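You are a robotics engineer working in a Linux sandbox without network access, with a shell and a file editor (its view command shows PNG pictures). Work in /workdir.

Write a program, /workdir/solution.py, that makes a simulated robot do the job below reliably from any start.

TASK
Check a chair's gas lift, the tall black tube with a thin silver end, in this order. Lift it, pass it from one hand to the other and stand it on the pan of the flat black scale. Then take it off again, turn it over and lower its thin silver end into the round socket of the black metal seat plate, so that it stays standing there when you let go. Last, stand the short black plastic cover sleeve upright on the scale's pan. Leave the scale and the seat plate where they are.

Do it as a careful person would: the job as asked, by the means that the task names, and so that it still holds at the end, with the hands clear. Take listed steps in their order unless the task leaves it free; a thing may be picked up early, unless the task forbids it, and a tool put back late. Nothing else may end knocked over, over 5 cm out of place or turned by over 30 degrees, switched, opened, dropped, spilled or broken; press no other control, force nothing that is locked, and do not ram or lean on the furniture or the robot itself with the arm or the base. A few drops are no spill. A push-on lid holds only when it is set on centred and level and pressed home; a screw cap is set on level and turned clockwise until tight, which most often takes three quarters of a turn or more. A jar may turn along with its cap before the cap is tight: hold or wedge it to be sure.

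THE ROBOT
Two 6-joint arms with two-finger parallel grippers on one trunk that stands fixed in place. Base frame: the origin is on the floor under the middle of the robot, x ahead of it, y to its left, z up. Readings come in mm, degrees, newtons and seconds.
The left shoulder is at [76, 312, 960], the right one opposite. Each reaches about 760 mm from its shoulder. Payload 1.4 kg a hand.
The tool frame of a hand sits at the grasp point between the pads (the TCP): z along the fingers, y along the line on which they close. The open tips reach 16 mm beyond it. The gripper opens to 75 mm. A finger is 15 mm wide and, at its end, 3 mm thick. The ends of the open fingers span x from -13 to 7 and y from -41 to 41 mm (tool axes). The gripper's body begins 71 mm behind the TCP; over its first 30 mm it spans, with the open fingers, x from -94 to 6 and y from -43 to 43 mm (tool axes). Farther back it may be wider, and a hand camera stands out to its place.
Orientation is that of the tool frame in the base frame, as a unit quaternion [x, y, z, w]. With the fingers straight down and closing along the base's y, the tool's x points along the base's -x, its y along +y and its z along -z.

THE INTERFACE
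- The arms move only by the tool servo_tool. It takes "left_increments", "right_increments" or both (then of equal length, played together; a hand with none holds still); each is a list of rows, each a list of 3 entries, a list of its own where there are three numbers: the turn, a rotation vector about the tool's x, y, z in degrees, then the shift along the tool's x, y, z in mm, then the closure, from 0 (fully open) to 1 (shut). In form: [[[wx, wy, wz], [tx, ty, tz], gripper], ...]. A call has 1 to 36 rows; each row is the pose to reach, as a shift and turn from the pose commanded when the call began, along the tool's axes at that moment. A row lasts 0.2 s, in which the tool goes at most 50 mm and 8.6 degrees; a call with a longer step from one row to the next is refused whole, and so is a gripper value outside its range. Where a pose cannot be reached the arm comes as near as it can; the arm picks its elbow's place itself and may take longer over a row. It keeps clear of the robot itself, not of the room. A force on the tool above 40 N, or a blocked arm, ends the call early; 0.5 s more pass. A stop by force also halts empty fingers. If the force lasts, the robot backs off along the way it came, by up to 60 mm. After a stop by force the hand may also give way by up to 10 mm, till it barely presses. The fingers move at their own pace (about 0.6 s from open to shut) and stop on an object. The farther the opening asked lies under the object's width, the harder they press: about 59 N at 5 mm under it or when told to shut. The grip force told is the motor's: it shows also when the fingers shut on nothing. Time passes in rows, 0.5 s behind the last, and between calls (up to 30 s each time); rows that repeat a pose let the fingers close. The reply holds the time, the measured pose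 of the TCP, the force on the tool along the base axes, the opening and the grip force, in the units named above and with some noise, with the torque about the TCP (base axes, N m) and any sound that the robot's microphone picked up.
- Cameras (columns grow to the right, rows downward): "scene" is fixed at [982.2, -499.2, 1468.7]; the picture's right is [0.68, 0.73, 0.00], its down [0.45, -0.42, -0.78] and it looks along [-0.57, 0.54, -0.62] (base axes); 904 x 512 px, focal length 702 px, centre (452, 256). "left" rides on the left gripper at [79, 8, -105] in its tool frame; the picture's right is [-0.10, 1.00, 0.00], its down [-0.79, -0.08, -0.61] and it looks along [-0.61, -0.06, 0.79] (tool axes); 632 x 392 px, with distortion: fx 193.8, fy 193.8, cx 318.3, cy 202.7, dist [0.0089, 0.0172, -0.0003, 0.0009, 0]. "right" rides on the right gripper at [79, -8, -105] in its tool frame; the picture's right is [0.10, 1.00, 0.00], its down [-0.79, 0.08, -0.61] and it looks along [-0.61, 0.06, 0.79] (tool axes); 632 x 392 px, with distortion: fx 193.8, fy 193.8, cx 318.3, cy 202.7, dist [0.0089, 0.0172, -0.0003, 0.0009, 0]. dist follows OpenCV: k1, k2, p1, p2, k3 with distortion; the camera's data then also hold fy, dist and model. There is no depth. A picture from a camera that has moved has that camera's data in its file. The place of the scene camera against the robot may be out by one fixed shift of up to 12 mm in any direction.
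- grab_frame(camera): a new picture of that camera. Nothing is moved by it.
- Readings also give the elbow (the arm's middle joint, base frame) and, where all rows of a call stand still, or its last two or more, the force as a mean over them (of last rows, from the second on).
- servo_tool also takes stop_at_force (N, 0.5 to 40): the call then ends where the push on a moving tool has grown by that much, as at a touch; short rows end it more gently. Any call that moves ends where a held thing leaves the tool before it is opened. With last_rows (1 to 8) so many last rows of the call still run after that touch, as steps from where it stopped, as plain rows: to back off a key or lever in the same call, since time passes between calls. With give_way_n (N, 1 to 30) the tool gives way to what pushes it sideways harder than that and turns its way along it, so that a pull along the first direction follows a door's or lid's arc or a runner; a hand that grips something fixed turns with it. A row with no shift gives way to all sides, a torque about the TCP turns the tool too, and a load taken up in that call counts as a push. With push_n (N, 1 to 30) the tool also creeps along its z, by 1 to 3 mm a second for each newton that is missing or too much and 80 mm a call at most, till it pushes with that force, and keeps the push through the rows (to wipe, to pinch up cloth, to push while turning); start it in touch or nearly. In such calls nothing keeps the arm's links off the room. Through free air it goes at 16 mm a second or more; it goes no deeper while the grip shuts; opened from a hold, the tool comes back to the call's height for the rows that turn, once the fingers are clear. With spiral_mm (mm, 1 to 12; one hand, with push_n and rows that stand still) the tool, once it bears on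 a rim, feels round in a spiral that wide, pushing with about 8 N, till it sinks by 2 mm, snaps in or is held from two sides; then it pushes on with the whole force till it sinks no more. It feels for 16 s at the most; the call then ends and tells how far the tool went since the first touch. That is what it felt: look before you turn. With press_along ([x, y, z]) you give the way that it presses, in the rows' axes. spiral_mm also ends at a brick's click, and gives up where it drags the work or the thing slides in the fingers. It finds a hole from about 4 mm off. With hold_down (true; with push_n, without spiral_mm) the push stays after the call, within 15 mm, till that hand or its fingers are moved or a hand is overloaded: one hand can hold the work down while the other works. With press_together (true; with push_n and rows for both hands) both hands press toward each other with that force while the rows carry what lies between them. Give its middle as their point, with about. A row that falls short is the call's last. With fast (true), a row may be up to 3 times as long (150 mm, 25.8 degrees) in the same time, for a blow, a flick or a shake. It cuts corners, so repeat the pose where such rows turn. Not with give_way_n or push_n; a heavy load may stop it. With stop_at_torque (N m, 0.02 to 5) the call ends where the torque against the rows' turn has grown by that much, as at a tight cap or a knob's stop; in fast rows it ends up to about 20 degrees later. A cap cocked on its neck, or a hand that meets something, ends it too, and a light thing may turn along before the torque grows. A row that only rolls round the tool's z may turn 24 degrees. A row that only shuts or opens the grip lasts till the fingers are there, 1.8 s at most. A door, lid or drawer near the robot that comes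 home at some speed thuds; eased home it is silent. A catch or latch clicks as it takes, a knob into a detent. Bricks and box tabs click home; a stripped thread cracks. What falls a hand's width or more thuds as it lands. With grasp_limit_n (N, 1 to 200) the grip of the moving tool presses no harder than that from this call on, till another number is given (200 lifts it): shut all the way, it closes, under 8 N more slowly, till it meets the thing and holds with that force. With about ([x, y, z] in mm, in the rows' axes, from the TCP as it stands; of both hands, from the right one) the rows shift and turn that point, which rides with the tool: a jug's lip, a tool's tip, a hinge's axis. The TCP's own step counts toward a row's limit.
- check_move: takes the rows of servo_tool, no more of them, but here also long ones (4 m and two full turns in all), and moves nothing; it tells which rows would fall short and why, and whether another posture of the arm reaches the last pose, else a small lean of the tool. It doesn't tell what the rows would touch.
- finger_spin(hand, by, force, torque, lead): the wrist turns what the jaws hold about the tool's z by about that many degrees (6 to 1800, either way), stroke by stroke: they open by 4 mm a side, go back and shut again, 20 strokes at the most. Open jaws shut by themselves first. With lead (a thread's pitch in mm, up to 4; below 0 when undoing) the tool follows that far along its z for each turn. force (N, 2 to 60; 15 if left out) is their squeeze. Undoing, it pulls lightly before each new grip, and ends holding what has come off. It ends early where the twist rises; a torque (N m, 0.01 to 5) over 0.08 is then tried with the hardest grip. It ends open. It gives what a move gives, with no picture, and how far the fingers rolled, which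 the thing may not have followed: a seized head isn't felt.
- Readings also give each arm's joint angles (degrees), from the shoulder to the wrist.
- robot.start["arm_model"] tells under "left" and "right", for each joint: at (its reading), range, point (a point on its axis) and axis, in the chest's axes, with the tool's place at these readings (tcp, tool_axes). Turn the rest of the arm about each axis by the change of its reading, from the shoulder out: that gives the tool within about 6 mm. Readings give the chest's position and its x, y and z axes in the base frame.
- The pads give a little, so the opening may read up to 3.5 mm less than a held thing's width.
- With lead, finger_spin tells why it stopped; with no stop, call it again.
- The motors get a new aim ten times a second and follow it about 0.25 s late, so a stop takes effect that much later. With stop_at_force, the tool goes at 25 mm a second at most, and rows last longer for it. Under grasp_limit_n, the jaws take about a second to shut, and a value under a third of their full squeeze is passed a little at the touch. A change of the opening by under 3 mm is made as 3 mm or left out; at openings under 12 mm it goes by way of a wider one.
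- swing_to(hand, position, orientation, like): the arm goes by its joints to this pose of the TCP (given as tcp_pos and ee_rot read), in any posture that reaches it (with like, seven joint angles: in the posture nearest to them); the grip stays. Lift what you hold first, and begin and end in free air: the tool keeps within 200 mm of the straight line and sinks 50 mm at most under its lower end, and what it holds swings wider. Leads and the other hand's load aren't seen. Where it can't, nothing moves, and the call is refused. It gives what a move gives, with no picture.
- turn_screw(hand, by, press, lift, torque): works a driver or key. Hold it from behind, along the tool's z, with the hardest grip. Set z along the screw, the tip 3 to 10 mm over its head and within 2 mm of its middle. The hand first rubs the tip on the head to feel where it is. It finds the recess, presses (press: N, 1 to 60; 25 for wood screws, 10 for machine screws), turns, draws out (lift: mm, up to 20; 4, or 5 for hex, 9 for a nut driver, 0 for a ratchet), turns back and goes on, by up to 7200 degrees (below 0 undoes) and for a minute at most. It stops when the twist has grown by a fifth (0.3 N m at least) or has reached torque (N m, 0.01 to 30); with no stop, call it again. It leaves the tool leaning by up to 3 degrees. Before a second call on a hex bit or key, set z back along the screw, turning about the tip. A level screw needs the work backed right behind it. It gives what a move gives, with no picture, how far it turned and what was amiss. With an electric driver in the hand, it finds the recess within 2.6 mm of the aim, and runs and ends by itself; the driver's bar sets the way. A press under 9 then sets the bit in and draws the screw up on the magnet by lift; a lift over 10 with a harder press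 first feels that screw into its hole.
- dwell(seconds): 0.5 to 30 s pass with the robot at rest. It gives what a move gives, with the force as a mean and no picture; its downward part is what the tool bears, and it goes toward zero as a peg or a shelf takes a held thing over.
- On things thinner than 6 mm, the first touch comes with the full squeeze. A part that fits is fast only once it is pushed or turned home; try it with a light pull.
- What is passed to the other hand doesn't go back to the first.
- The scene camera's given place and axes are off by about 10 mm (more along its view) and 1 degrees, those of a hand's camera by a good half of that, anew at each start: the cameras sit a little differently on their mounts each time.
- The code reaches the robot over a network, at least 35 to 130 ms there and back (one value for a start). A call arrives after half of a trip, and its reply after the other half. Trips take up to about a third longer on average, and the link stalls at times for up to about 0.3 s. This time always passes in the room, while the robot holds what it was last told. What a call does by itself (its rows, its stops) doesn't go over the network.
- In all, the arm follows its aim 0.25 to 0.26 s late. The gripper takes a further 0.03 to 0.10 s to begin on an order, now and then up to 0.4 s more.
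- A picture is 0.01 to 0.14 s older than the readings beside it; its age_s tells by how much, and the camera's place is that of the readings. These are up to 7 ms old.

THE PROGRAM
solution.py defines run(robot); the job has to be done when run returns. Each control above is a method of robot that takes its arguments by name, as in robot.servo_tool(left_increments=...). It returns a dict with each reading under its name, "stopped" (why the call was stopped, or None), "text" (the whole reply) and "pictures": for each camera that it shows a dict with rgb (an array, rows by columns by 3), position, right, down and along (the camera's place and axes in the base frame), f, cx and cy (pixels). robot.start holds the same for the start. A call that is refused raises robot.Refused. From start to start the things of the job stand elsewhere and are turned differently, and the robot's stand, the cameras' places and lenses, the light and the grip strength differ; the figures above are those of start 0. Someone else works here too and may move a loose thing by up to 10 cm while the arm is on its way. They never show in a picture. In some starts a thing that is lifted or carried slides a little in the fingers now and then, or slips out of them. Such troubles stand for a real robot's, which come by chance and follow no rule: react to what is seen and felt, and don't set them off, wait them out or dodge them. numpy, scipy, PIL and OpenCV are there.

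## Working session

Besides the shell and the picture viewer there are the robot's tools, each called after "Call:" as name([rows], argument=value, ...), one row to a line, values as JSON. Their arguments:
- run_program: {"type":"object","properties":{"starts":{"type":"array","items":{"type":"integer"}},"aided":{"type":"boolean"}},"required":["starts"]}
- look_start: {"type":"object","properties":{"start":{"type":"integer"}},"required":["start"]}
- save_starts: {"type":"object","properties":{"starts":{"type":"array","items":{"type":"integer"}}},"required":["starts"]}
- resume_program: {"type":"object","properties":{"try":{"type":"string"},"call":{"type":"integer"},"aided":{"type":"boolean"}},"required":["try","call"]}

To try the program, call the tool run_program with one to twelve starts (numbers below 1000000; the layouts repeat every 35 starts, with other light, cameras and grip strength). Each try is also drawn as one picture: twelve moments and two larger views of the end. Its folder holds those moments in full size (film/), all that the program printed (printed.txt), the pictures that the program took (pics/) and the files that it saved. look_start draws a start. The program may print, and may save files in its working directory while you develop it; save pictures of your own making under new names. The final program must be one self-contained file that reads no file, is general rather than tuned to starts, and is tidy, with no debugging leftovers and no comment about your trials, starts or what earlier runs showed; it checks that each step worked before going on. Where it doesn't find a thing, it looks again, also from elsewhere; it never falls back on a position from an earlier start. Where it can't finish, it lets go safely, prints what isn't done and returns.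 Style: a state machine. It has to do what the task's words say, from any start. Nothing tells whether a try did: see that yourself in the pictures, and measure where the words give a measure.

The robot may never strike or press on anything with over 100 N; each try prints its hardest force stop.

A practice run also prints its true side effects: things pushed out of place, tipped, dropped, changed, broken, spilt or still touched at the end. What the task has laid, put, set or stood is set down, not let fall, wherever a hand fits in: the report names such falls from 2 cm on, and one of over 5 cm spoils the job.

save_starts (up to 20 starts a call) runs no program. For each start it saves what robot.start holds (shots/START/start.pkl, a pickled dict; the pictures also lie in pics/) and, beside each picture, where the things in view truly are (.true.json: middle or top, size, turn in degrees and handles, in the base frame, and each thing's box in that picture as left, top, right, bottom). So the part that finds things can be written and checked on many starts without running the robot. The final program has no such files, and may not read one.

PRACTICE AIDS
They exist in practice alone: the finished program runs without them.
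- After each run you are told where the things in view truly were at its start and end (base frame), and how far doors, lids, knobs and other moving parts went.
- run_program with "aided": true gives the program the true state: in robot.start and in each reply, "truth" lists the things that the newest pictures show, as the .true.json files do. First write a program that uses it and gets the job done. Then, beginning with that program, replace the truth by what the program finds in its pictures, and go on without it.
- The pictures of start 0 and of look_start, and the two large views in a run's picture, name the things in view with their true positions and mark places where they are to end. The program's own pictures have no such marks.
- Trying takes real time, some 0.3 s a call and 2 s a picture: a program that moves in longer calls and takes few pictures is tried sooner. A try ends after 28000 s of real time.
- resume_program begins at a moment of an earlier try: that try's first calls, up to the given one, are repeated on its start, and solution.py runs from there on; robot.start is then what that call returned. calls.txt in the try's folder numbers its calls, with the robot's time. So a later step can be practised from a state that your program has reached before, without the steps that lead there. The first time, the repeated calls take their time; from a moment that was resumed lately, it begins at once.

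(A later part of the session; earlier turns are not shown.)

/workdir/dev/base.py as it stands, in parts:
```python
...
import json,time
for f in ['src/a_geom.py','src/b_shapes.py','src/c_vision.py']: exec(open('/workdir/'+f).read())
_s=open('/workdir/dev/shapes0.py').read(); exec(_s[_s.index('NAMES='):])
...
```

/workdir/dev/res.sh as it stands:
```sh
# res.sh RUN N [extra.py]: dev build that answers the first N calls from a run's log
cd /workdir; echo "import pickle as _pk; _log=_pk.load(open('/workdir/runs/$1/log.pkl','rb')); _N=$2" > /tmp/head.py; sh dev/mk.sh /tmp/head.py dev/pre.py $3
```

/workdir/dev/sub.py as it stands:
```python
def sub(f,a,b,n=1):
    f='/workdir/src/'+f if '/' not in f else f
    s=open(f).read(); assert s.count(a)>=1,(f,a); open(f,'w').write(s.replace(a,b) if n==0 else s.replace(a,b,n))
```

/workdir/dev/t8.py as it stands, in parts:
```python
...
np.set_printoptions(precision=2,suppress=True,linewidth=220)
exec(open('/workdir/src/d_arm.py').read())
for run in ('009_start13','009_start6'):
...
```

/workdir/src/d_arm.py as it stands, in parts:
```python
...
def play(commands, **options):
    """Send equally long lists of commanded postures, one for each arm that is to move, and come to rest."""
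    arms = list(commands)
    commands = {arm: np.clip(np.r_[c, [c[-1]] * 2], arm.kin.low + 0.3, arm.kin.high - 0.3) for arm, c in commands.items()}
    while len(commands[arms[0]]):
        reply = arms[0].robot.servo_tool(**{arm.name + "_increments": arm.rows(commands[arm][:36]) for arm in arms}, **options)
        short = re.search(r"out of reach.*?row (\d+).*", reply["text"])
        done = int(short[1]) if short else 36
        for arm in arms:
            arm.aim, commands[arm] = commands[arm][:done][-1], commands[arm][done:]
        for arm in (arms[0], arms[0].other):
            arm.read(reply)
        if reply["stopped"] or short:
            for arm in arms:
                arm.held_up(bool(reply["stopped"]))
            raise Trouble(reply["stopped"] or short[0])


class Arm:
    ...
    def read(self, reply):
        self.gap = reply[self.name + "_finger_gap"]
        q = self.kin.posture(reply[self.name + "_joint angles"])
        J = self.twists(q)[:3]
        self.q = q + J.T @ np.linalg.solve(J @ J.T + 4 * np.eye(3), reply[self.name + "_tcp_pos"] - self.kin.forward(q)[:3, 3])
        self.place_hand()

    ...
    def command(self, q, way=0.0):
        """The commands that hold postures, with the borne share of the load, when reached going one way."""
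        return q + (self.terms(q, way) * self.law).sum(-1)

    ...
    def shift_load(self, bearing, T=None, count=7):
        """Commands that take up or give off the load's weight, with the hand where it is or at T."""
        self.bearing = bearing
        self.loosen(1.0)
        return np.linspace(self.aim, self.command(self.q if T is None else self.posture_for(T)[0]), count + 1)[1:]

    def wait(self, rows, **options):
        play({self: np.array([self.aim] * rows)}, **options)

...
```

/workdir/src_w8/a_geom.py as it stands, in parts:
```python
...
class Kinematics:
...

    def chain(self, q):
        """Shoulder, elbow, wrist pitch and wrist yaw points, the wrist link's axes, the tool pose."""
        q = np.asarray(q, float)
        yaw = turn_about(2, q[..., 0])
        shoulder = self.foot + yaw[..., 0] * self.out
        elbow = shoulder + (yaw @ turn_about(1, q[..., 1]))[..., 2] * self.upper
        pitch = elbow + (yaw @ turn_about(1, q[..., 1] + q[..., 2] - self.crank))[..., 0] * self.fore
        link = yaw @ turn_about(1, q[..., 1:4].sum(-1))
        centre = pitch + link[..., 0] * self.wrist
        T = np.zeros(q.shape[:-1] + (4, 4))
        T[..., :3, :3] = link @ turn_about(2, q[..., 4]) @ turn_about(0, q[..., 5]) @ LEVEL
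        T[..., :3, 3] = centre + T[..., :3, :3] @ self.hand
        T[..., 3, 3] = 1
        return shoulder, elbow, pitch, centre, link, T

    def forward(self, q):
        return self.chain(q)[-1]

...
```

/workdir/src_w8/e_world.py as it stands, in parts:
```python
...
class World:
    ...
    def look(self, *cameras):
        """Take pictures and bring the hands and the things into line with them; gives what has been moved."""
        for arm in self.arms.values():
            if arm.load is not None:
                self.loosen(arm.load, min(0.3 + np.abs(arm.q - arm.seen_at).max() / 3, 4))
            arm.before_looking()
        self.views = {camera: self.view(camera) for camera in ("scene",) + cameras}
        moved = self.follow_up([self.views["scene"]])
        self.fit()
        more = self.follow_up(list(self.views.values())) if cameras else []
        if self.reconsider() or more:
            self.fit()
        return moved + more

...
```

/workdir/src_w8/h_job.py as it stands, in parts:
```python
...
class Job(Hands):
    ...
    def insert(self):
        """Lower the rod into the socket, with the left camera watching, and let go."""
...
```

```bash
cd /workdir && grep -A12 "^swing" runs/028_start41/dbg.txt | cut -c1-400; cp src_w8/*.py src/ && python3 - <<'E'
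import sys; sys.path.insert(0,'dev')
from sub import sub
sub('a_geom.py','''    def chain(self, q):
''','''    def readings(self, q):
        return np.insert(q * self.sign + self.ZERO, 2, 0.0)

    def within_limits(self, q):
        return np.clip(q, self.low + 0.3, self.high - 0.3)

    def chain(self, q):
''')
sub('d_arm.py','''np.clip(np.r_[c, [c[-1]] * 2], arm.kin.low + 0.3, arm.kin.high - 0.3) for arm, c''','''arm.kin.within_limits(np.r_[c, [c[-1]] * 2]) for arm, c''')
sub('d_arm.py','''    def wait(self, rows, **options):
''','''    def bear_again(self):
        """Bear the whole load where the hand is; the command is given outright, as a stop leaves it unknown."""
        if self.bearing < 1:
            play({self: self.shift_load(1.0)})
        aim = self.kin.within_limits(self.command(self.q))
        T = self.kin.forward(aim)
        with suppress(self.robot.Refused):
            reply = self.robot.swing_to(hand=self.name, position=T[:3, 3].tolist(), like=self.kin.readings(aim).tolist(),
                                        orientation=Rotation.from_matrix(T[:3, :3]).as_quat().tolist())
            self.read(reply)
            self.aim = self.q if reply["stopped"] else aim

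    def wait(self, rows, **options):
''')
sub('h_job.py','''            if arm.load is not None:
                play({arm: arm.shift_load(1.0)})
            elif''','''            if arm.load is not None:
                arm.bear_again()
            elif''')
E
sh dev/res.sh 027_start41 221; cat src/e_world.py
```

```text
swing 471.8 502.6 [34.1 52.1 -21.9 -25.1 -5.7 2.0] [34.1 52.0 -22.3 -25.4 -5.7 1.8] [34.0 47.5 -25.4 -36.9 -5.7 1.9] None t_torque: [0.11, -0.13, -0.02]
right_finger_gap: 49.3
right_gripper_force: 53.8
right_joint angles: [34.1, 52.0, 0.0, 67.8, -25.4, 95.7, 1.8]
right_elbow: [248.9, -172.0, 1123.1]
chest position: [0.2, -0.1, 959.7]
chest axes: [[1.0, 0.0, -0.0002], [0.0, 1.0, 0.0], [0.0002, 0.0, 1.0]]
stops so far: 1
  223 line r [0.5 0.4 -4.5][-0.3 0.4 0.0] tip [240.0 353.6 92.7]
miss [0.0 -1.4 0.6 -0.8 -0.0 0.2] [34.1 46.6 -16.6 -25.3 -5.7 1.8]
  224 line r [-0.4 -0.4 -1.3][-0.1 0.3 -0.0] tip [223.8 343.0 111.3]
miss [0.1 -1.3 0.5 0.7 -0.0 0.1] [34.1 41.0 -11.4 -24.6 -5.7 1.9]
  225 line r [-0.0 -0.7 0.0][-0.1 0.2 -0.0] tip [208.3 331.9 131.3]


# ---------------------------------------------------------------- what stands where

AREA = (220, 988, -768, 640)
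POLE = np.array([[0, 0, 860, 0, 0, 1600, 35.0]])
HALF_TURN, HEAD_DOWN, ON_ITS_SIDE = (pose(rot(turn)) for turn in ([0, 0, 180], [180, 0, 0], [0, 90, 0]))
NO_CAPSULES = np.zeros((0, 7))
PLAIN, LIKELY = 0.62, 0.45


def spun(place, spins):
    """A place turned about its own z axis by each of some angles."""
    S = np.tile(np.eye(4), np.shape(spins) + (1, 1))
    S[..., :3, :3] = turn_about(2, spins)
    return place @ S


def lying(shape, headings):
    """Poses of a round thing on its side, with its balance point over the origin."""
    return spun(pose(None, shape.RADIUS * UP), headings) @ ON_ITS_SIDE @ pose(None, -shape.BALANCE * UP)


def upright(T):
    return bool(abs(T[2, 2]) > 0.9)


def levelled(shape, T):
    """The nearest pose in which a thing truly stands or lies, and the point that it is turned about."""
    if upright(T):
        return turned(T, align(T[:3, 2], UP * np.sign(T[2, 2])), T[:3, 3]), T[:3, 3]
    middle = apply(T, shape.BALANCE * UP)
    return turned(T, align(T[:3, 2], T[:3, 2] * [1, 1, 0]), middle), middle


def along(T, heights):
    """Points on the axis of a thing at poses T."""
    return T[..., None, :3, 3] + np.asarray(heights, float)[:, None] * T[..., None, :3, 2]


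def height_of(grip):
    """How far up its axis a thing is held."""
    return inverse(grip)[2, 3]


def slide_of(grip, mm):
    """A held thing may slide along the pads and swivel between them, but hardly anything else."""
    tight = min(mm, 4)
    return spread(mm, 0.12 * tight, 0.5 * mm, 0.08 * tight, 0.5 * mm, 0.1 * tight, about=-grip[:3, 3])


def unsure(body):
    return np.abs(body.root).max() > 3


class World:
    """The cameras and the things, kept up to date by fitting their outlines to pictures."""

    SHAPES = (Plate(), Scale(), Lift(), Cover())

    def __init__(self, robot, arms):
        self.robot, self.arms = robot, arms
        self.scene = Node(camera_pose(robot.start["pictures"]["scene"]), spread(10, 10, 10, 0.7, 0.7, 0.7))
        self.chest = Node(np.eye(4), shape=Chest())
        self.things, self.views, self.sightings, self.ruled_out = {}, {}, [], {}
        xs, ys = np.arange(AREA[0], AREA[1], 10), np.arange(AREA[2], AREA[3], 10)
        self.cells = grid_of(xs, ys, [TABLE])
        self.bare, self.room = np.zeros((len(ys), len(xs)), bool), np.zeros((len(ys) + 2, len(xs) + 2))

    def rest(self, shape, T, mm):
        """Note that a thing rests at about this pose."""
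        self.things[type(shape)] = Node(T, self.play_of(shape, T, mm), shape=shape)
        return self.things[type(shape)]

    @contextmanager
    def supposing(self, body, T):
        """Plan as if a thing rested at another pose."""
        self.rest(body.shape, T, 1)
        try:
            yield
        finally:
            self.things[type(body.shape)] = body

    def forget(self, body):
        """Note that a thing isn't where it was taken to be, and may have fallen."""
        del self.things[type(body.shape)]
        self.ruled_out.setdefault(body.shape, []).append(apply(body.world(), body.shape.BALANCE * UP))

    def missing(self):
        return [shape for shape in self.SHAPES if type(shape) not in self.things]

    def play_of(self, shape, T, mm):
        """The ways in which a thing that rests at T may be off."""
        if shape.slab is not None:
            return spread(mm, mm, 0, 0, 0, mm / 2.5)
        if upright(T):
            lean = 0.7 * mm * (T[2, 2] < 0)
            return spread(mm, mm, 0, lean, lean, 0, about=shape.LENGTH * T[:3, 2])
        propped = mm * self.propped(shape, T)
        return spread(mm, mm, propped, propped / 2, propped / 2, mm / 2, about=shape.BALANCE * T[:3, 2])

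    def loosen(self, body, mm):
        """Allow that a thing, at rest or held, has moved by some mm since it was seen."""
        body.commit(self.play_of(body.shape, body.local(), mm) if body.parent is None else slide_of(body.local(), mm))

    def propped(self, shape, T):
        """Whether a fallen thing lies partly on a flat one."""
        return self.off_flats(along(T, np.linspace(0, 1.7, 6) * shape.BALANCE)).min() < 0

    def bulk(self, but=None):
        return np.concatenate([NO_CAPSULES] + [moved_capsules(body.world(), body.shape.capsules)
                                               for body in self.things.values() if body is not but])

    def beside(self, kind, points):
        """How far points lie outside a flat thing's footprint."""
        if kind not in self.things:
            return np.full(len(points), np.inf)
        body = self.things[kind]
        return (np.abs(apply(inverse(body.world()), points)[:, :2]) - body.shape.slab[:2]).max(1)

    def off_flats(self, points):
        return np.minimum(self.beside(Scale, points), self.beside(Plate, points))

    def seat(self, tip_height=Plate.FLOOR_HEIGHT):
        """The lift's pose head down over the socket, with its tip at a height over the table."""
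        return pose(None, apply(self.things[Plate].world(), Plate.SOCKET) + (tip_height + Lift.LENGTH) * UP) @ HEAD_DOWN

    def tip(self):
        """Where the lift's tip is, from the point of the table under the socket."""
        return apply(self.things[Lift].world(), Lift.LENGTH * UP) - apply(self.things[Plate].world(), Plate.SOCKET)

    def in_socket(self):
        return self.things[Lift].parent is None and np.linalg.norm(self.tip() - Plate.FLOOR_HEIGHT * UP) < 8

    def on_pan(self, body):
        T = inverse(self.things[Scale].world()) @ body.world()
        inside = np.abs(T[:3, 3] - Scale.PAN) < np.r_[Scale.PAN_SIZE / 2 - body.shape.RADIUS + 3, 5]
        return body.parent is None and T[2, 2] > 0.9 and inside.all()

    # -- pictures

    def view(self, camera, picture=None):
        """A picture, new unless one is given, with what the robot itself hides of it."""
        picture = picture or self.robot.grab_frame(camera=camera)["pictures"][camera]
        blockers = [POLE]
        for arm in self.arms.values():
            capsules = arm.capsules(arm.q) + [0, 0, 0, 0, 0, 0, 5]
            blockers.append(capsules[arm.LINKS] if arm.name == camera else capsules)
        view = View(picture, self.scene if camera == "scene" else self.arms[camera].mount, np.concatenate(blockers))
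        if camera != "scene":
            fingers, to_camera = Fingers(self.arms[camera].gap), inverse(view.node.local())
            for part in fingers.sides(fingers.BULK) + [fingers.BODY]:
                hull = cv2.convexHull(np.clip(view.pixels(apply(to_camera, part)), -2000, 2000).astype(np.int32))
                cv2.fillConvexPoly(view.clear, hull, 0)
                cv2.polylines(view.clear, [hull], True, 0, 5)
        return view

    def register_scene(self):
        """Pin the scene camera to the robot's own beam."""
        self.views = {"scene": self.view("scene")}
        sightings = [Sighting(self.views["scene"], self.chest)]
        search(sightings, [self.scene])
        refine(sightings, [self.scene])
        self.scene.commit(spread(3, 3, 3, 0.2, 0.2, 0.2))

    def calibrate_mount(self, arm, pictures):
        """Find a camera on its mount from its open fingers; gives how well they fit."""
        fingers = Node(np.eye(4), parent=arm.hand, shape=Fingers(arm.gap))
        sightings = [Sighting(View(picture, arm.mount), fingers) for picture in pictures]
        arm.mount.reset(arm.nominal_mount, arm.mount.root)
        search(sightings, [arm.mount], ((4, 1.0), (2, 0.5), (2, 0.25), (2, 0.1)), 6000)
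        refine(sightings, [arm.mount])
        arm.sample_view = self.view(arm.name, pictures[-1])
        return max(hits / count for hits, count, _ in (s.support() for s in sightings))

    def look(self, *cameras):
        """Take pictures and bring the hands and the things into line with them; gives what has been moved."""
        for arm in self.arms.values():
            if arm.load is not None:
                self.loosen(arm.load, min(0.3 + np.abs(arm.q - arm.seen_at).max() / 3, 4))
            arm.before_looking()
        self.views = {camera: self.view(camera) for camera in ("scene",) + cameras}
        moved = self.follow_up([self.views["scene"]])
        self.fit()
        more = self.follow_up(list(self.views.values())) if cameras else []
        if self.reconsider() or more:
            self.fit()
        return moved + more

    def sightings_of(self, body, views=None):
        others = [b for b in self.things.values() if type(b.shape) is not type(body.shape)]
        return [Sighting(view, body, others) for view in views or self.views.values()]

    def with_rod(self, body, views=None):
        """The sightings of a thing; of a lift that doesn't stand on its foot, those of the rod too."""
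        sightings = self.sightings_of(body, views)
        if isinstance(body.shape, Lift) and body.world()[2, 2] < 0.9:
            sightings += [Sighting(s.view, Node(np.eye(4), parent=body, shape=Rod()), s.others) for s in sightings]
        return sightings

    def fit(self):
        bodies = list(self.things.values())
        self.sightings = [s for body in bodies for s in self.with_rod(body)]
        self.sightings = [s for s in self.sightings + self.sightings_of(self.chest, [self.views["scene"]]) if s.trace() > 6]
        loose = [body for body in bodies if body.parent is None and unsure(body)]
        for body in loose:
            search([s for s in self.sightings if s.body is body and s.view.node is self.scene], [body])
        unplaced = [arm.hand for arm in self.arms.values()]
        for arm in sorted(self.arms.values(), key=lambda a: a.load is not None):
            unplaced.remove(arm.hand)
            own = [s for s in self.sightings if (s.body.rides_on(arm.hand) or s.view.node.rides_on(arm.hand))
                   and not any(s.body.rides_on(hand) for hand in unplaced)]
            if own:
                anchors = [s for s in self.sightings if s.body in loose and s.view.node is self.scene]
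                search(own + anchors, [arm.hand] + loose + [body for body in bodies if body is arm.load], WIDE_SEARCH, 5000)
        refine(self.sightings, [self.scene] + [arm.hand for arm in self.arms.values()] + bodies)
        self.scene.commit(spread(0.3, 0.3, 0.3, 0.02, 0.02, 0.02))
        for arm in self.arms.values():
            arm.after_looking()
        for body in bodies:
            self.loosen(body, 0.4 if body.parent is None else 0.1)

    def shown(self, body, view):
        """The share of a thing's outline that a picture bears out; None where too little of it should show."""
        hits, count, lost = support(self.sightings_of(body, [view]))
        return hits / (count - 0.7 * lost) if count - 0.7 * lost > 25 else None

    def confirms(self, body, camera=None, share=0.55):
        """Whether one of the last pictures, or a camera's, clearly shows the thing where it is taken to be."""
        return any((self.shown(body, view) or 0) > share for name, view in self.views.items() if camera in (None, name))

    def follow_up(self, views):
        """Find again what none of the pictures shows in its place; gives what has been moved."""
        moved = []
        for body in list(self.things.values()):
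            T, shape = body.world(), body.shape
            shares = {view: share for view in views if (share := self.shown(body, view)) is not None}
            astray = shares and max(shares.values()) < (0.35 if shape.slab is None else 0.65)
            if astray and body.parent is None and T[2, 2] > -0.9 and not unsure(body):
                places = [self.find(shape, view, apply(T, shape.BALANCE * UP), not upright(T))[1] for view in shares]
                fit, place = max(((self.rating(Node(P, shape=shape), views), P) for P in places), key=lambda f: f[0])
                if fit > max(0.5, self.rating(body, views) + 0.2):
                    moved.append(self.rest(shape, place, 4).shape)
        return moved

    def other_grips(self, arm):
        """The ways in which a load may have slid in the fingers, each fitted to the pictures.

        Where the pictures or the opening speak against its grip, it may be held anywhere along its length."""
        body, grip = arm.load, arm.load.local()
        seeds, rivals = [grip], []
        if not (self.confirms(body, share=0.4) and body.shape.fills(arm.gap, height_of(grip))):
            plumb = arm.hand.world()[2, :3] * [1, 0, 1] * np.sign(body.world()[2, 2])
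            hanging = turned(grip, align(grip[:3, 2], plumb), np.zeros(3))
            heights = [h for h in np.arange(10, body.shape.LENGTH, 22) if body.shape.fills(arm.gap, h)]
            seeds += [T @ pose(None, (height_of(T) - h) * UP) for T in (grip, hanging) for h in heights]
        for seed in seeds:
            rivals.append(Node(seed, slide_of(seed, 16), arm.hand, body.shape))
            search(self.sightings_of(rivals[-1]), rivals[-1:], WIDE_SEARCH)
            refine(self.sightings_of(rivals[-1]), rivals[-1:])
        return rivals

    def reconsider(self):
        """Try whether a load has slid far in the fingers, or a flat thing lies the other way round."""
        def merit(body):
            return support(self.sightings_of(body)) @ [1, -0.5, 0.3]

        contests = [(arm.load, self.other_grips(arm)) for arm in self.arms.values() if arm.load is not None]
        contests += [(body, [Node(body.local() @ HALF_TURN, shape=body.shape)])
                     for body in self.things.values() if body.shape.slab is not None]
        changed = False
        for body, rivals in contests:
            rival = max(rivals, key=merit)
            if merit(rival) > merit(body) + 8:
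                body.reset(rival.local(), body.root if body.parent is None else slide_of(rival.local(), 2))
                changed = True
        return changed

    # -- searching

    def rating(self, body, views):
        """The share of an outline that lies on edges; less where little of it shows or it isn't black."""
        hits, count, _ = support(self.with_rod(body, views))
        dark = 1.0 if isinstance(body.shape, Scale) else min(1.0, 0.3 + max(blackness(view, body) for view in views))
        return hits / (count + 25) * dark

    def plausibility(self, shape, T):
        """A thing is less likely inside another or where it was ruled out, and likelier on the bare table."""
        middle, points = apply(T, shape.BALANCE * UP), apply(T, shape.black)
        marks = -0.12 * min(2, sum(np.linalg.norm(middle - spot) < 40 for spot in self.ruled_out.get(shape, [])))
        if shape.slab is None:
            others = self.bulk(self.things.get(type(shape)))
            marks -= 0.2 * (capsule_distance(moved_capsules(T, shape.capsules), others).min() < -18)
            if self.bare.any():
                marks += np.where(self.elbow_room(points) > 0, 0.15, -0.12 * (self.off_flats(points) > 20)).mean()
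        return marks

    def ground(self, shape, spots):
        """The heights at which a thing could rest at spots; nan where another is in the way."""
        if shape.slab is not None:
            return np.where(self.beside(Plate if isinstance(shape, Scale) else Scale, spots) > 70, TABLE, np.nan)
        heights = TABLE + Scale.HEIGHT * (self.beside(Scale, spots) < 0)
        return np.where(self.beside(Plate, spots) > (10 if isinstance(shape, Cover) else -45), heights, np.nan)

    def find(self, shape, view, near=None, fallen=False):
        """Search for a thing, all over or near a point; gives how well the best place fits, and its pose."""
        area = AREA if near is None else (near[0] - 128, near[0] + 127, near[1] - 128, near[1] + 127)
        two_ways = shape.slab is not None or fallen
        rests = lying(shape, np.arange(0, 180, 8)) if fallen else spun(np.eye(4), np.arange(0, 180 if two_ways else 1, 6))
        fits = [(0.0, np.eye(4))]
        for T in scan(view, shape, rests, area, lambda spots: self.ground(shape, spots)):
            middle = apply(T, shape.BALANCE * UP * fallen)
            for start in (T, turned(T, HALF_TURN[:3, :3], middle))[:1 + two_ways]:
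                body = Node(start, np.c_[self.play_of(shape, start, 9), spread(0, 0, 3, 0, 0, 0)], shape=shape)
                sighting = self.sightings_of(body, [view])
                if fallen:
                    search(sighting, [body], tries=800)
                refine(sighting, [body], (6, 4, 2))
                place = raised(body.world(), -3 * body.z[-1])
                if fallen and not self.propped(shape, place):
                    place, point = levelled(shape, place)
                    place = raised(place, TABLE + shape.RADIUS - point[2])
                fits.append((self.rating(body, [view]) + self.plausibility(shape, place), place))
        return max(fits, key=lambda fit: fit[0])

    def seek(self, shape, view):
        """Search a picture for a thing that may stand, lie or sit in the socket."""
        fits = [self.find(shape, view)]
        if isinstance(shape, Lift) and Plate in self.things:
            fits.append((self.rating(Node(self.seat(), shape=shape), [view]), self.seat()))
        if shape.slab is None and shape in self.ruled_out and max(fit for fit, _ in fits) < 0.75:
            fits.append(self.find(shape, view, fallen=True))
        return max(fits, key=lambda fit: fit[0])

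    # -- the table

    def map_table(self, view):
        """Note the cells that a picture shows to be bare table: those that look like most of it."""
        beside = self.off_flats(self.cells)
        seen = view.sees(self.cells, self.bulk() + [0, 0, 0, 0, 0, 0, 3]) & (beside > 0)
        seen &= apply(inverse(self.things[Scale].world()), self.cells)[:, 1] > -Scale.slab[1]
        near = seen & (beside < 150)
        if near.sum() > 80:
            colours = np.log(cv2.blur(view.rgb, (3, 3))[view.index(view.project(self.cells))] + 8.0)
            off = colours - np.median(colours[near], axis=0)
            bright = off.mean(1)
            alike = (np.abs(bright + 0.1) < 0.45) & (np.abs(off - bright[:, None]).max(1) < 0.08)
            self.bare |= (seen & alike).reshape(self.bare.shape)
            self.room = 10 * cv2.distanceTransform(np.pad(cv2.medianBlur(self.bare.astype(np.uint8), 3), 1), cv2.DIST_L2, 5) - 5

    def elbow_room(self, points):
        """How far points lie from anything that is not known to be bare table."""
        index = np.rint((points[..., :2] - self.cells[0, :2]) / 10).astype(int) + 1
        index = np.clip(index, 0, np.array(self.room.shape[::-1]) - 1)
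        return self.room[index[..., 1], index[..., 0]]
```

Call:
resume_program(try="027_start41", call=221, aided=true)

```text
start 41: the program ran to its end; ended at 694 s after 96 calls; force stops 0; side effects: none; picture: runs/029_start41/film.png
truly, at the start (base frame, mm): gas lift middle [443.0, 257.0, 860.0], turned 24.0 degrees; parts scale pan top [493.0, 40.0, 733.0], turned -90.0 degrees; gas lift socket top [431.0, -276.0, 746.0], turned -80.0 degrees; gas lift cover middle [761.0, 47.0, 746.0], turned 56.0 degrees; parts scale tare button middle [389.0, -15.0, 734.0], slid to -0.0 (shut 0.0, open 2.0); parts scale middle [475.0, 40.0, 724.0], turned -90.0 degrees; seat plate middle [475.0, -268.0, 746.0], turned -80.0 degrees; tilt tension knob middle [526.0, -259.0, 764.0], turned to 0.0 degrees (shut 0.0, open 720.0)
truly, at the end (base frame, mm): gas lift middle [431.0, -276.0, 891.0], turned 57.0 degrees; parts scale pan top [493.0, 40.0, 733.0], turned -90.0 degrees; gas lift socket top [431.0, -276.0, 746.0], turned -80.0 degrees; gas lift cover middle [501.0, 36.0, 764.0], turned 42.0 degrees; height lever middle [464.0, -454.0, 746.0], turned to -0.0 degrees (shut 0.0, open 6.0)
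truly, parts that move: parts scale tare button slides from 0 (shut) to 2 (open) mm: -0 at the start, -0 to -0 on the way, -0 at the end; tilt tension knob turns from 0 (shut) to 720 (open) degrees: 0 at the start, 0 to 0 on the way, 0 at the end; inner sleeve of the cover slides from 0 (shut) to 46 (open) mm: -0 at the start, -0 to -0 on the way, -0 at the end; middle sleeve of the cover slides from 0 (shut) to 46 (open) mm: -0 at the start, -0 to -0 on the way, -0 at the end; height lever turns from 0 (shut) to 6 (open) degrees: -0 at the start, -0 to -0 on the way, -0 at the end; top drawer slides from 0 (shut) to 380 (open) mm: 0 at the start, 0 to 0 on the way, 0 at the end
Trouble in fetch_cover: stopped in row 16 (right hand): the held thing left the tool; the commanded pose is no
Trouble in fetch_cover: stopped in row 21 (right hand): the arm was blocked; the commanded pose is now the mea
Trouble in recover: the cover sleeve has been moved
OK
```

```bash
cd /workdir && grep -n "" runs/029_start41/dbg.txt | sed -n '/arm was blocked/,$p' | cut -c1-170 | head -70
```

```text
178:Trouble in fetch_cover: stopped in row 21 (right hand): the arm was blocked; the commanded pose is now the measured one
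179:STATE recover 220 t 469.9
180:  find cover sleeve 0.9 [713.0 102.5 715.0][0.0 0.0 1.0]
181:  L225 slr se:95/-/- sc:96/-/- co:98/99/- ga:92/-/81 | [665.8 81.9 935.0] t172.6 err [-1.2 -2.1 -1.0] 173 s115 dip-17 dep-2 tip [253.0 364.3 76.2] 1.6s
182:Trouble in recover: the cover sleeve has been moved
183:STATE recover 225 t 502.6
184:  228 line r [-0.1 -1.2 -3.8][-0.4 0.5 -0.0] tip [251.7 361.6 122.2]
185:  L231 slr se:95/-/- sc:96/-/- co:99/99/- ga:91/-/82 | [665.2 81.0 980.2] t173.1 err [-0.8 -2.0 -1.8] 173 s115 dip-17 dep-2 tip [251.3 363.0 121.3] 1.4s
186:STATE check_load 231 t 510.7
187:  L234 slr se:95/-/- sc:96/-/- co:99/99/- ga:92/-/83 | [665.1 81.3 980.6] t173.1 err [-0.9 -1.7 -1.4] 173 s115 dip-17 dep-2 tip [251.3 363.3 121.7] 1.4s
188:STATE fetch_cover 234 t 510.7
189:  hold left -4.8 [3.0 0.0 51.0] dip 26
190:  hold right -25.8 [-15.0 0.0 64.5] dip 18
191:STATE insert 234 t 510.7
192:  235 go r 1 [-13, -20, 53, -15, 42, -13] [-0.0 -0.0 0.9][0.1 0.4 0.0]
193:  237 go l 1 [-56, 40, -43, 52, -8, 7] [3.1 1.3 -0.2][-0.4 -0.5 -0.1]
194:  L240 srl se:96/-/93 sc:96/-/- co:99/91/- ga:81/79/79 | [430.8 -276.8 982.1] t179.6 err [-0.2 -0.8 -0.9] 180 s115 dip-17 dep-1 tip [1.5 -0.4 122.1] 1.6s
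195:  L248 slr se:97/95/- sc:96/-/89 co:99/-/92 ga:79/80/71 | [430.8 -277.1 928.5] t179.8 err [-0.2 0.9 0.5] 180 s115 dip-17 dep-1 tip [0.5 -1.2 68.5] 1.2s
196:  L252 slr se:97/95/- sc:97/-/91 co:99/-/92 ga:73/80/75 | [433.4 -275.9 922.4] t179.0 err [-0.6 0.1 0.4] 179 s115 dip-14 dep-2 tip [2.8 -2.0 62.4] 1.2s
197:  L256 slr se:96/94/- sc:97/-/87 co:99/-/90 ga:79/81/77 | [428.3 -276.3 927.0] t179.8 err [-0.7 -0.3 1.0] 180 s115 dip-15 dep-2 tip [-2.5 0.4 67.0] 1.2s
198:  L260 slr se:97/94/- sc:97/-/86 co:99/-/92 ga:77/82/75 | [429.8 -277.4 927.9] t179.7 err [-0.2 0.6 0.9] 180 s115 dip-14 dep-1 tip [-0.5 -1.4 67.9] 1.2s
199:  L264 slr se:97/96/- sc:97/-/91 co:99/-/92 ga:77/81/75 | [429.7 -276.1 927.1] t179.9 err [-0.3 0.9 0.1] 180 s115 dip-15 dep-1 tip [-0.4 0.3 67.1] 1.2s
200:  L270 slr se:98/97/- sc:97/-/86 co:99/-/92 ga:80/84/76 | [430.3 -275.5 910.3] t179.9 err [0.3 0.5 0.3] 180 s115 dip-14 dep-2 tip [0.0 0.6 50.3] 1.2s
201:  271 line r [0.3 -0.3 3.6][0.3 -1.0 0.3] tip [3.5 0.8 31.6]
202:  L276 slr se:97/97/- sc:97/-/95 co:99/-/90 ga:78/83/75 | [431.3 -276.2 891.2] t179.8 err [0.3 -0.2 0.2] 180 s115 dip-13 dep-2 tip [1.0 0.0 31.2] 1.2s
203:  277 grip r 0.0 75.0
204:  278 line r [-0.6 -0.9 -1.5][0.2 -0.3 -0.0]
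205:  L280 sr se:97/- sc:97/95 co:99/89 ga:89/82 | [430.9 -277.3 891.0] t179.8 err [-0.1 -1.3 0.0] 180 tip [0.8 -0.8 31.0] 0.8s
206:STATE take_cover 280 t 617.0
207:  hold left -4.6 [3.0 0.0 51.0] dip 26
208:  hold right -27.4 [-15.0 0.0 64.5] dip 18
209:  281 go r 2 [-42, -15, 0, 85, 0, 0] [-0.0 -0.1 0.1][0.2 0.3 0.2]
210:  282 go l 2 [-16, 50, -4, -18, -3, 1] [2.7 -2.7 -2.3][-0.0 0.6 -0.6]
211:  L284 sl se:94/- sc:96/- co:98/71 ga:88/- | [712.9 101.9 746.0] t0.0 err [-1.1 -0.1 0.0] 0 0.4s
212:  285 go l 2 [-16, 57, -3, -26, -3, 1] [-0.6 3.6 -5.2][0.4 0.5 0.5]
213:  L287 sl se:91/- sc:96/96 co:98/82 ga:88/- | [712.8 101.9 746.0] t0.0 err [-1.2 -0.1 0.0] 0 0.4s
214:  288 line l [5.2 -1.1 4.8][-0.4 -0.4 0.3]
215:  L290 sl se:89/- sc:95/- co:91/70 ga:88/- | [712.7 101.8 746.0] t0.0 err [-1.3 -0.2 0.0] 0 0.4s
216:  291 line l [0.6 -2.4 -0.1][-0.4 -0.2 -0.3]
217:  L293 sl se:92/- sc:95/- co:90/78 ga:88/- | [712.7 101.7 746.0] t0.0 err [-1.3 -0.3 0.0] 0 0.4s
218:  294 grip l 1.0 65.4
219:  296 line l [0.6 -1.3 1.6][-0.1 -0.2 -0.1]
220:  L298 sl se:93/- sc:96/- co:96/85 ga:87/- | [716.1 103.0 799.3] t0.5 err [-0.9 1.0 0.3] 0 s51 dip26 dep4 0.7s
221:STATE stand_cover 298 t 655.2
222:  299 go l 3 [-30, 34, 33, -39, -1, 0] [-4.4 2.7 -2.0][-0.2 0.1 0.1]
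223:  L301 sl se:95/92 sc:96/97 co:88/89 ga:87/90 | [487.6 43.0 814.2] t0.5 err [-1.4 -0.0 0.2] 0 s51 dip26 dep4 0.9s
224:  302 line l [0.6 -0.1 0.7][-0.1 -0.0 -0.2]
225:  L304 sl se:96/92 sc:93/96 co:67/94 ga:87/92 | [492.8 40.8 779.0] t0.1 err [-1.2 0.8 0.0] 0 s51 dip26 dep4 0.9s
226:  305 line l [4.7 -2.5 9.4][-0.6 -1.6 0.2]
227:  L308 sl se:95/88 sc:91/86 co:73/84 ga:87/91 | [499.4 36.8 764.2] t0.5 err [-1.6 0.8 0.2] 1 s51 dip25 dep4 0.9s
228:  309 grip l 0.0 75.0
229:  310 line l [0.2 0.5 1.6][0.1 -0.1 -0.0]
230:  L312 sl se:97/87 sc:88/99 co:86/81 ga:87/87 | [500.7 35.6 764.0] t0.0 err [-0.3 -0.4 0.0] 0 0.9s
231:STATE inspect 312 t 680.8
232:  314 go l 2 [42, -15, 0, 85, 0, 0] [2.8 1.2 -1.4][0.9 -0.2 -0.4]
233:  L317 slr se:96/-/92 sc:95/-/- co:90/-/- ga:87/-/87 | [500.8 35.6 764.0] t0.0 err [-0.2 -0.4 0.0] 0 0.7s
234:The gas lift is weighed and stands in the socket; the cover sleeve stands on the scale.
235:  left law [10.0 9.7 9.9 9.4 10.0 10.0 4.0 1.2 3.4 3.6 2.3 2.1 0.6 0.7 0.7 0.3 0.3 0.5 -0.0 -2.7 1.1 4.8 1.4 -2.2] err [0.1 -0.2 -0.0 -2.1 0.4 -0.4 -11.2 -0.9 0.5 -0.
236:  right law [10.0 10.2 10.3 9.9 10.3 10.0 0.9 2.1 0.9 4.6 2.7 2.9 0.6 0.6 0.6 0.3 0.4 0.5 1.6 -3.9 0.3 -3.1 -3.5 2.5] err [0.2 -0.4 0.1 2.6 -0.1 -2.4 11.6 1.2 -4.0 -0
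```

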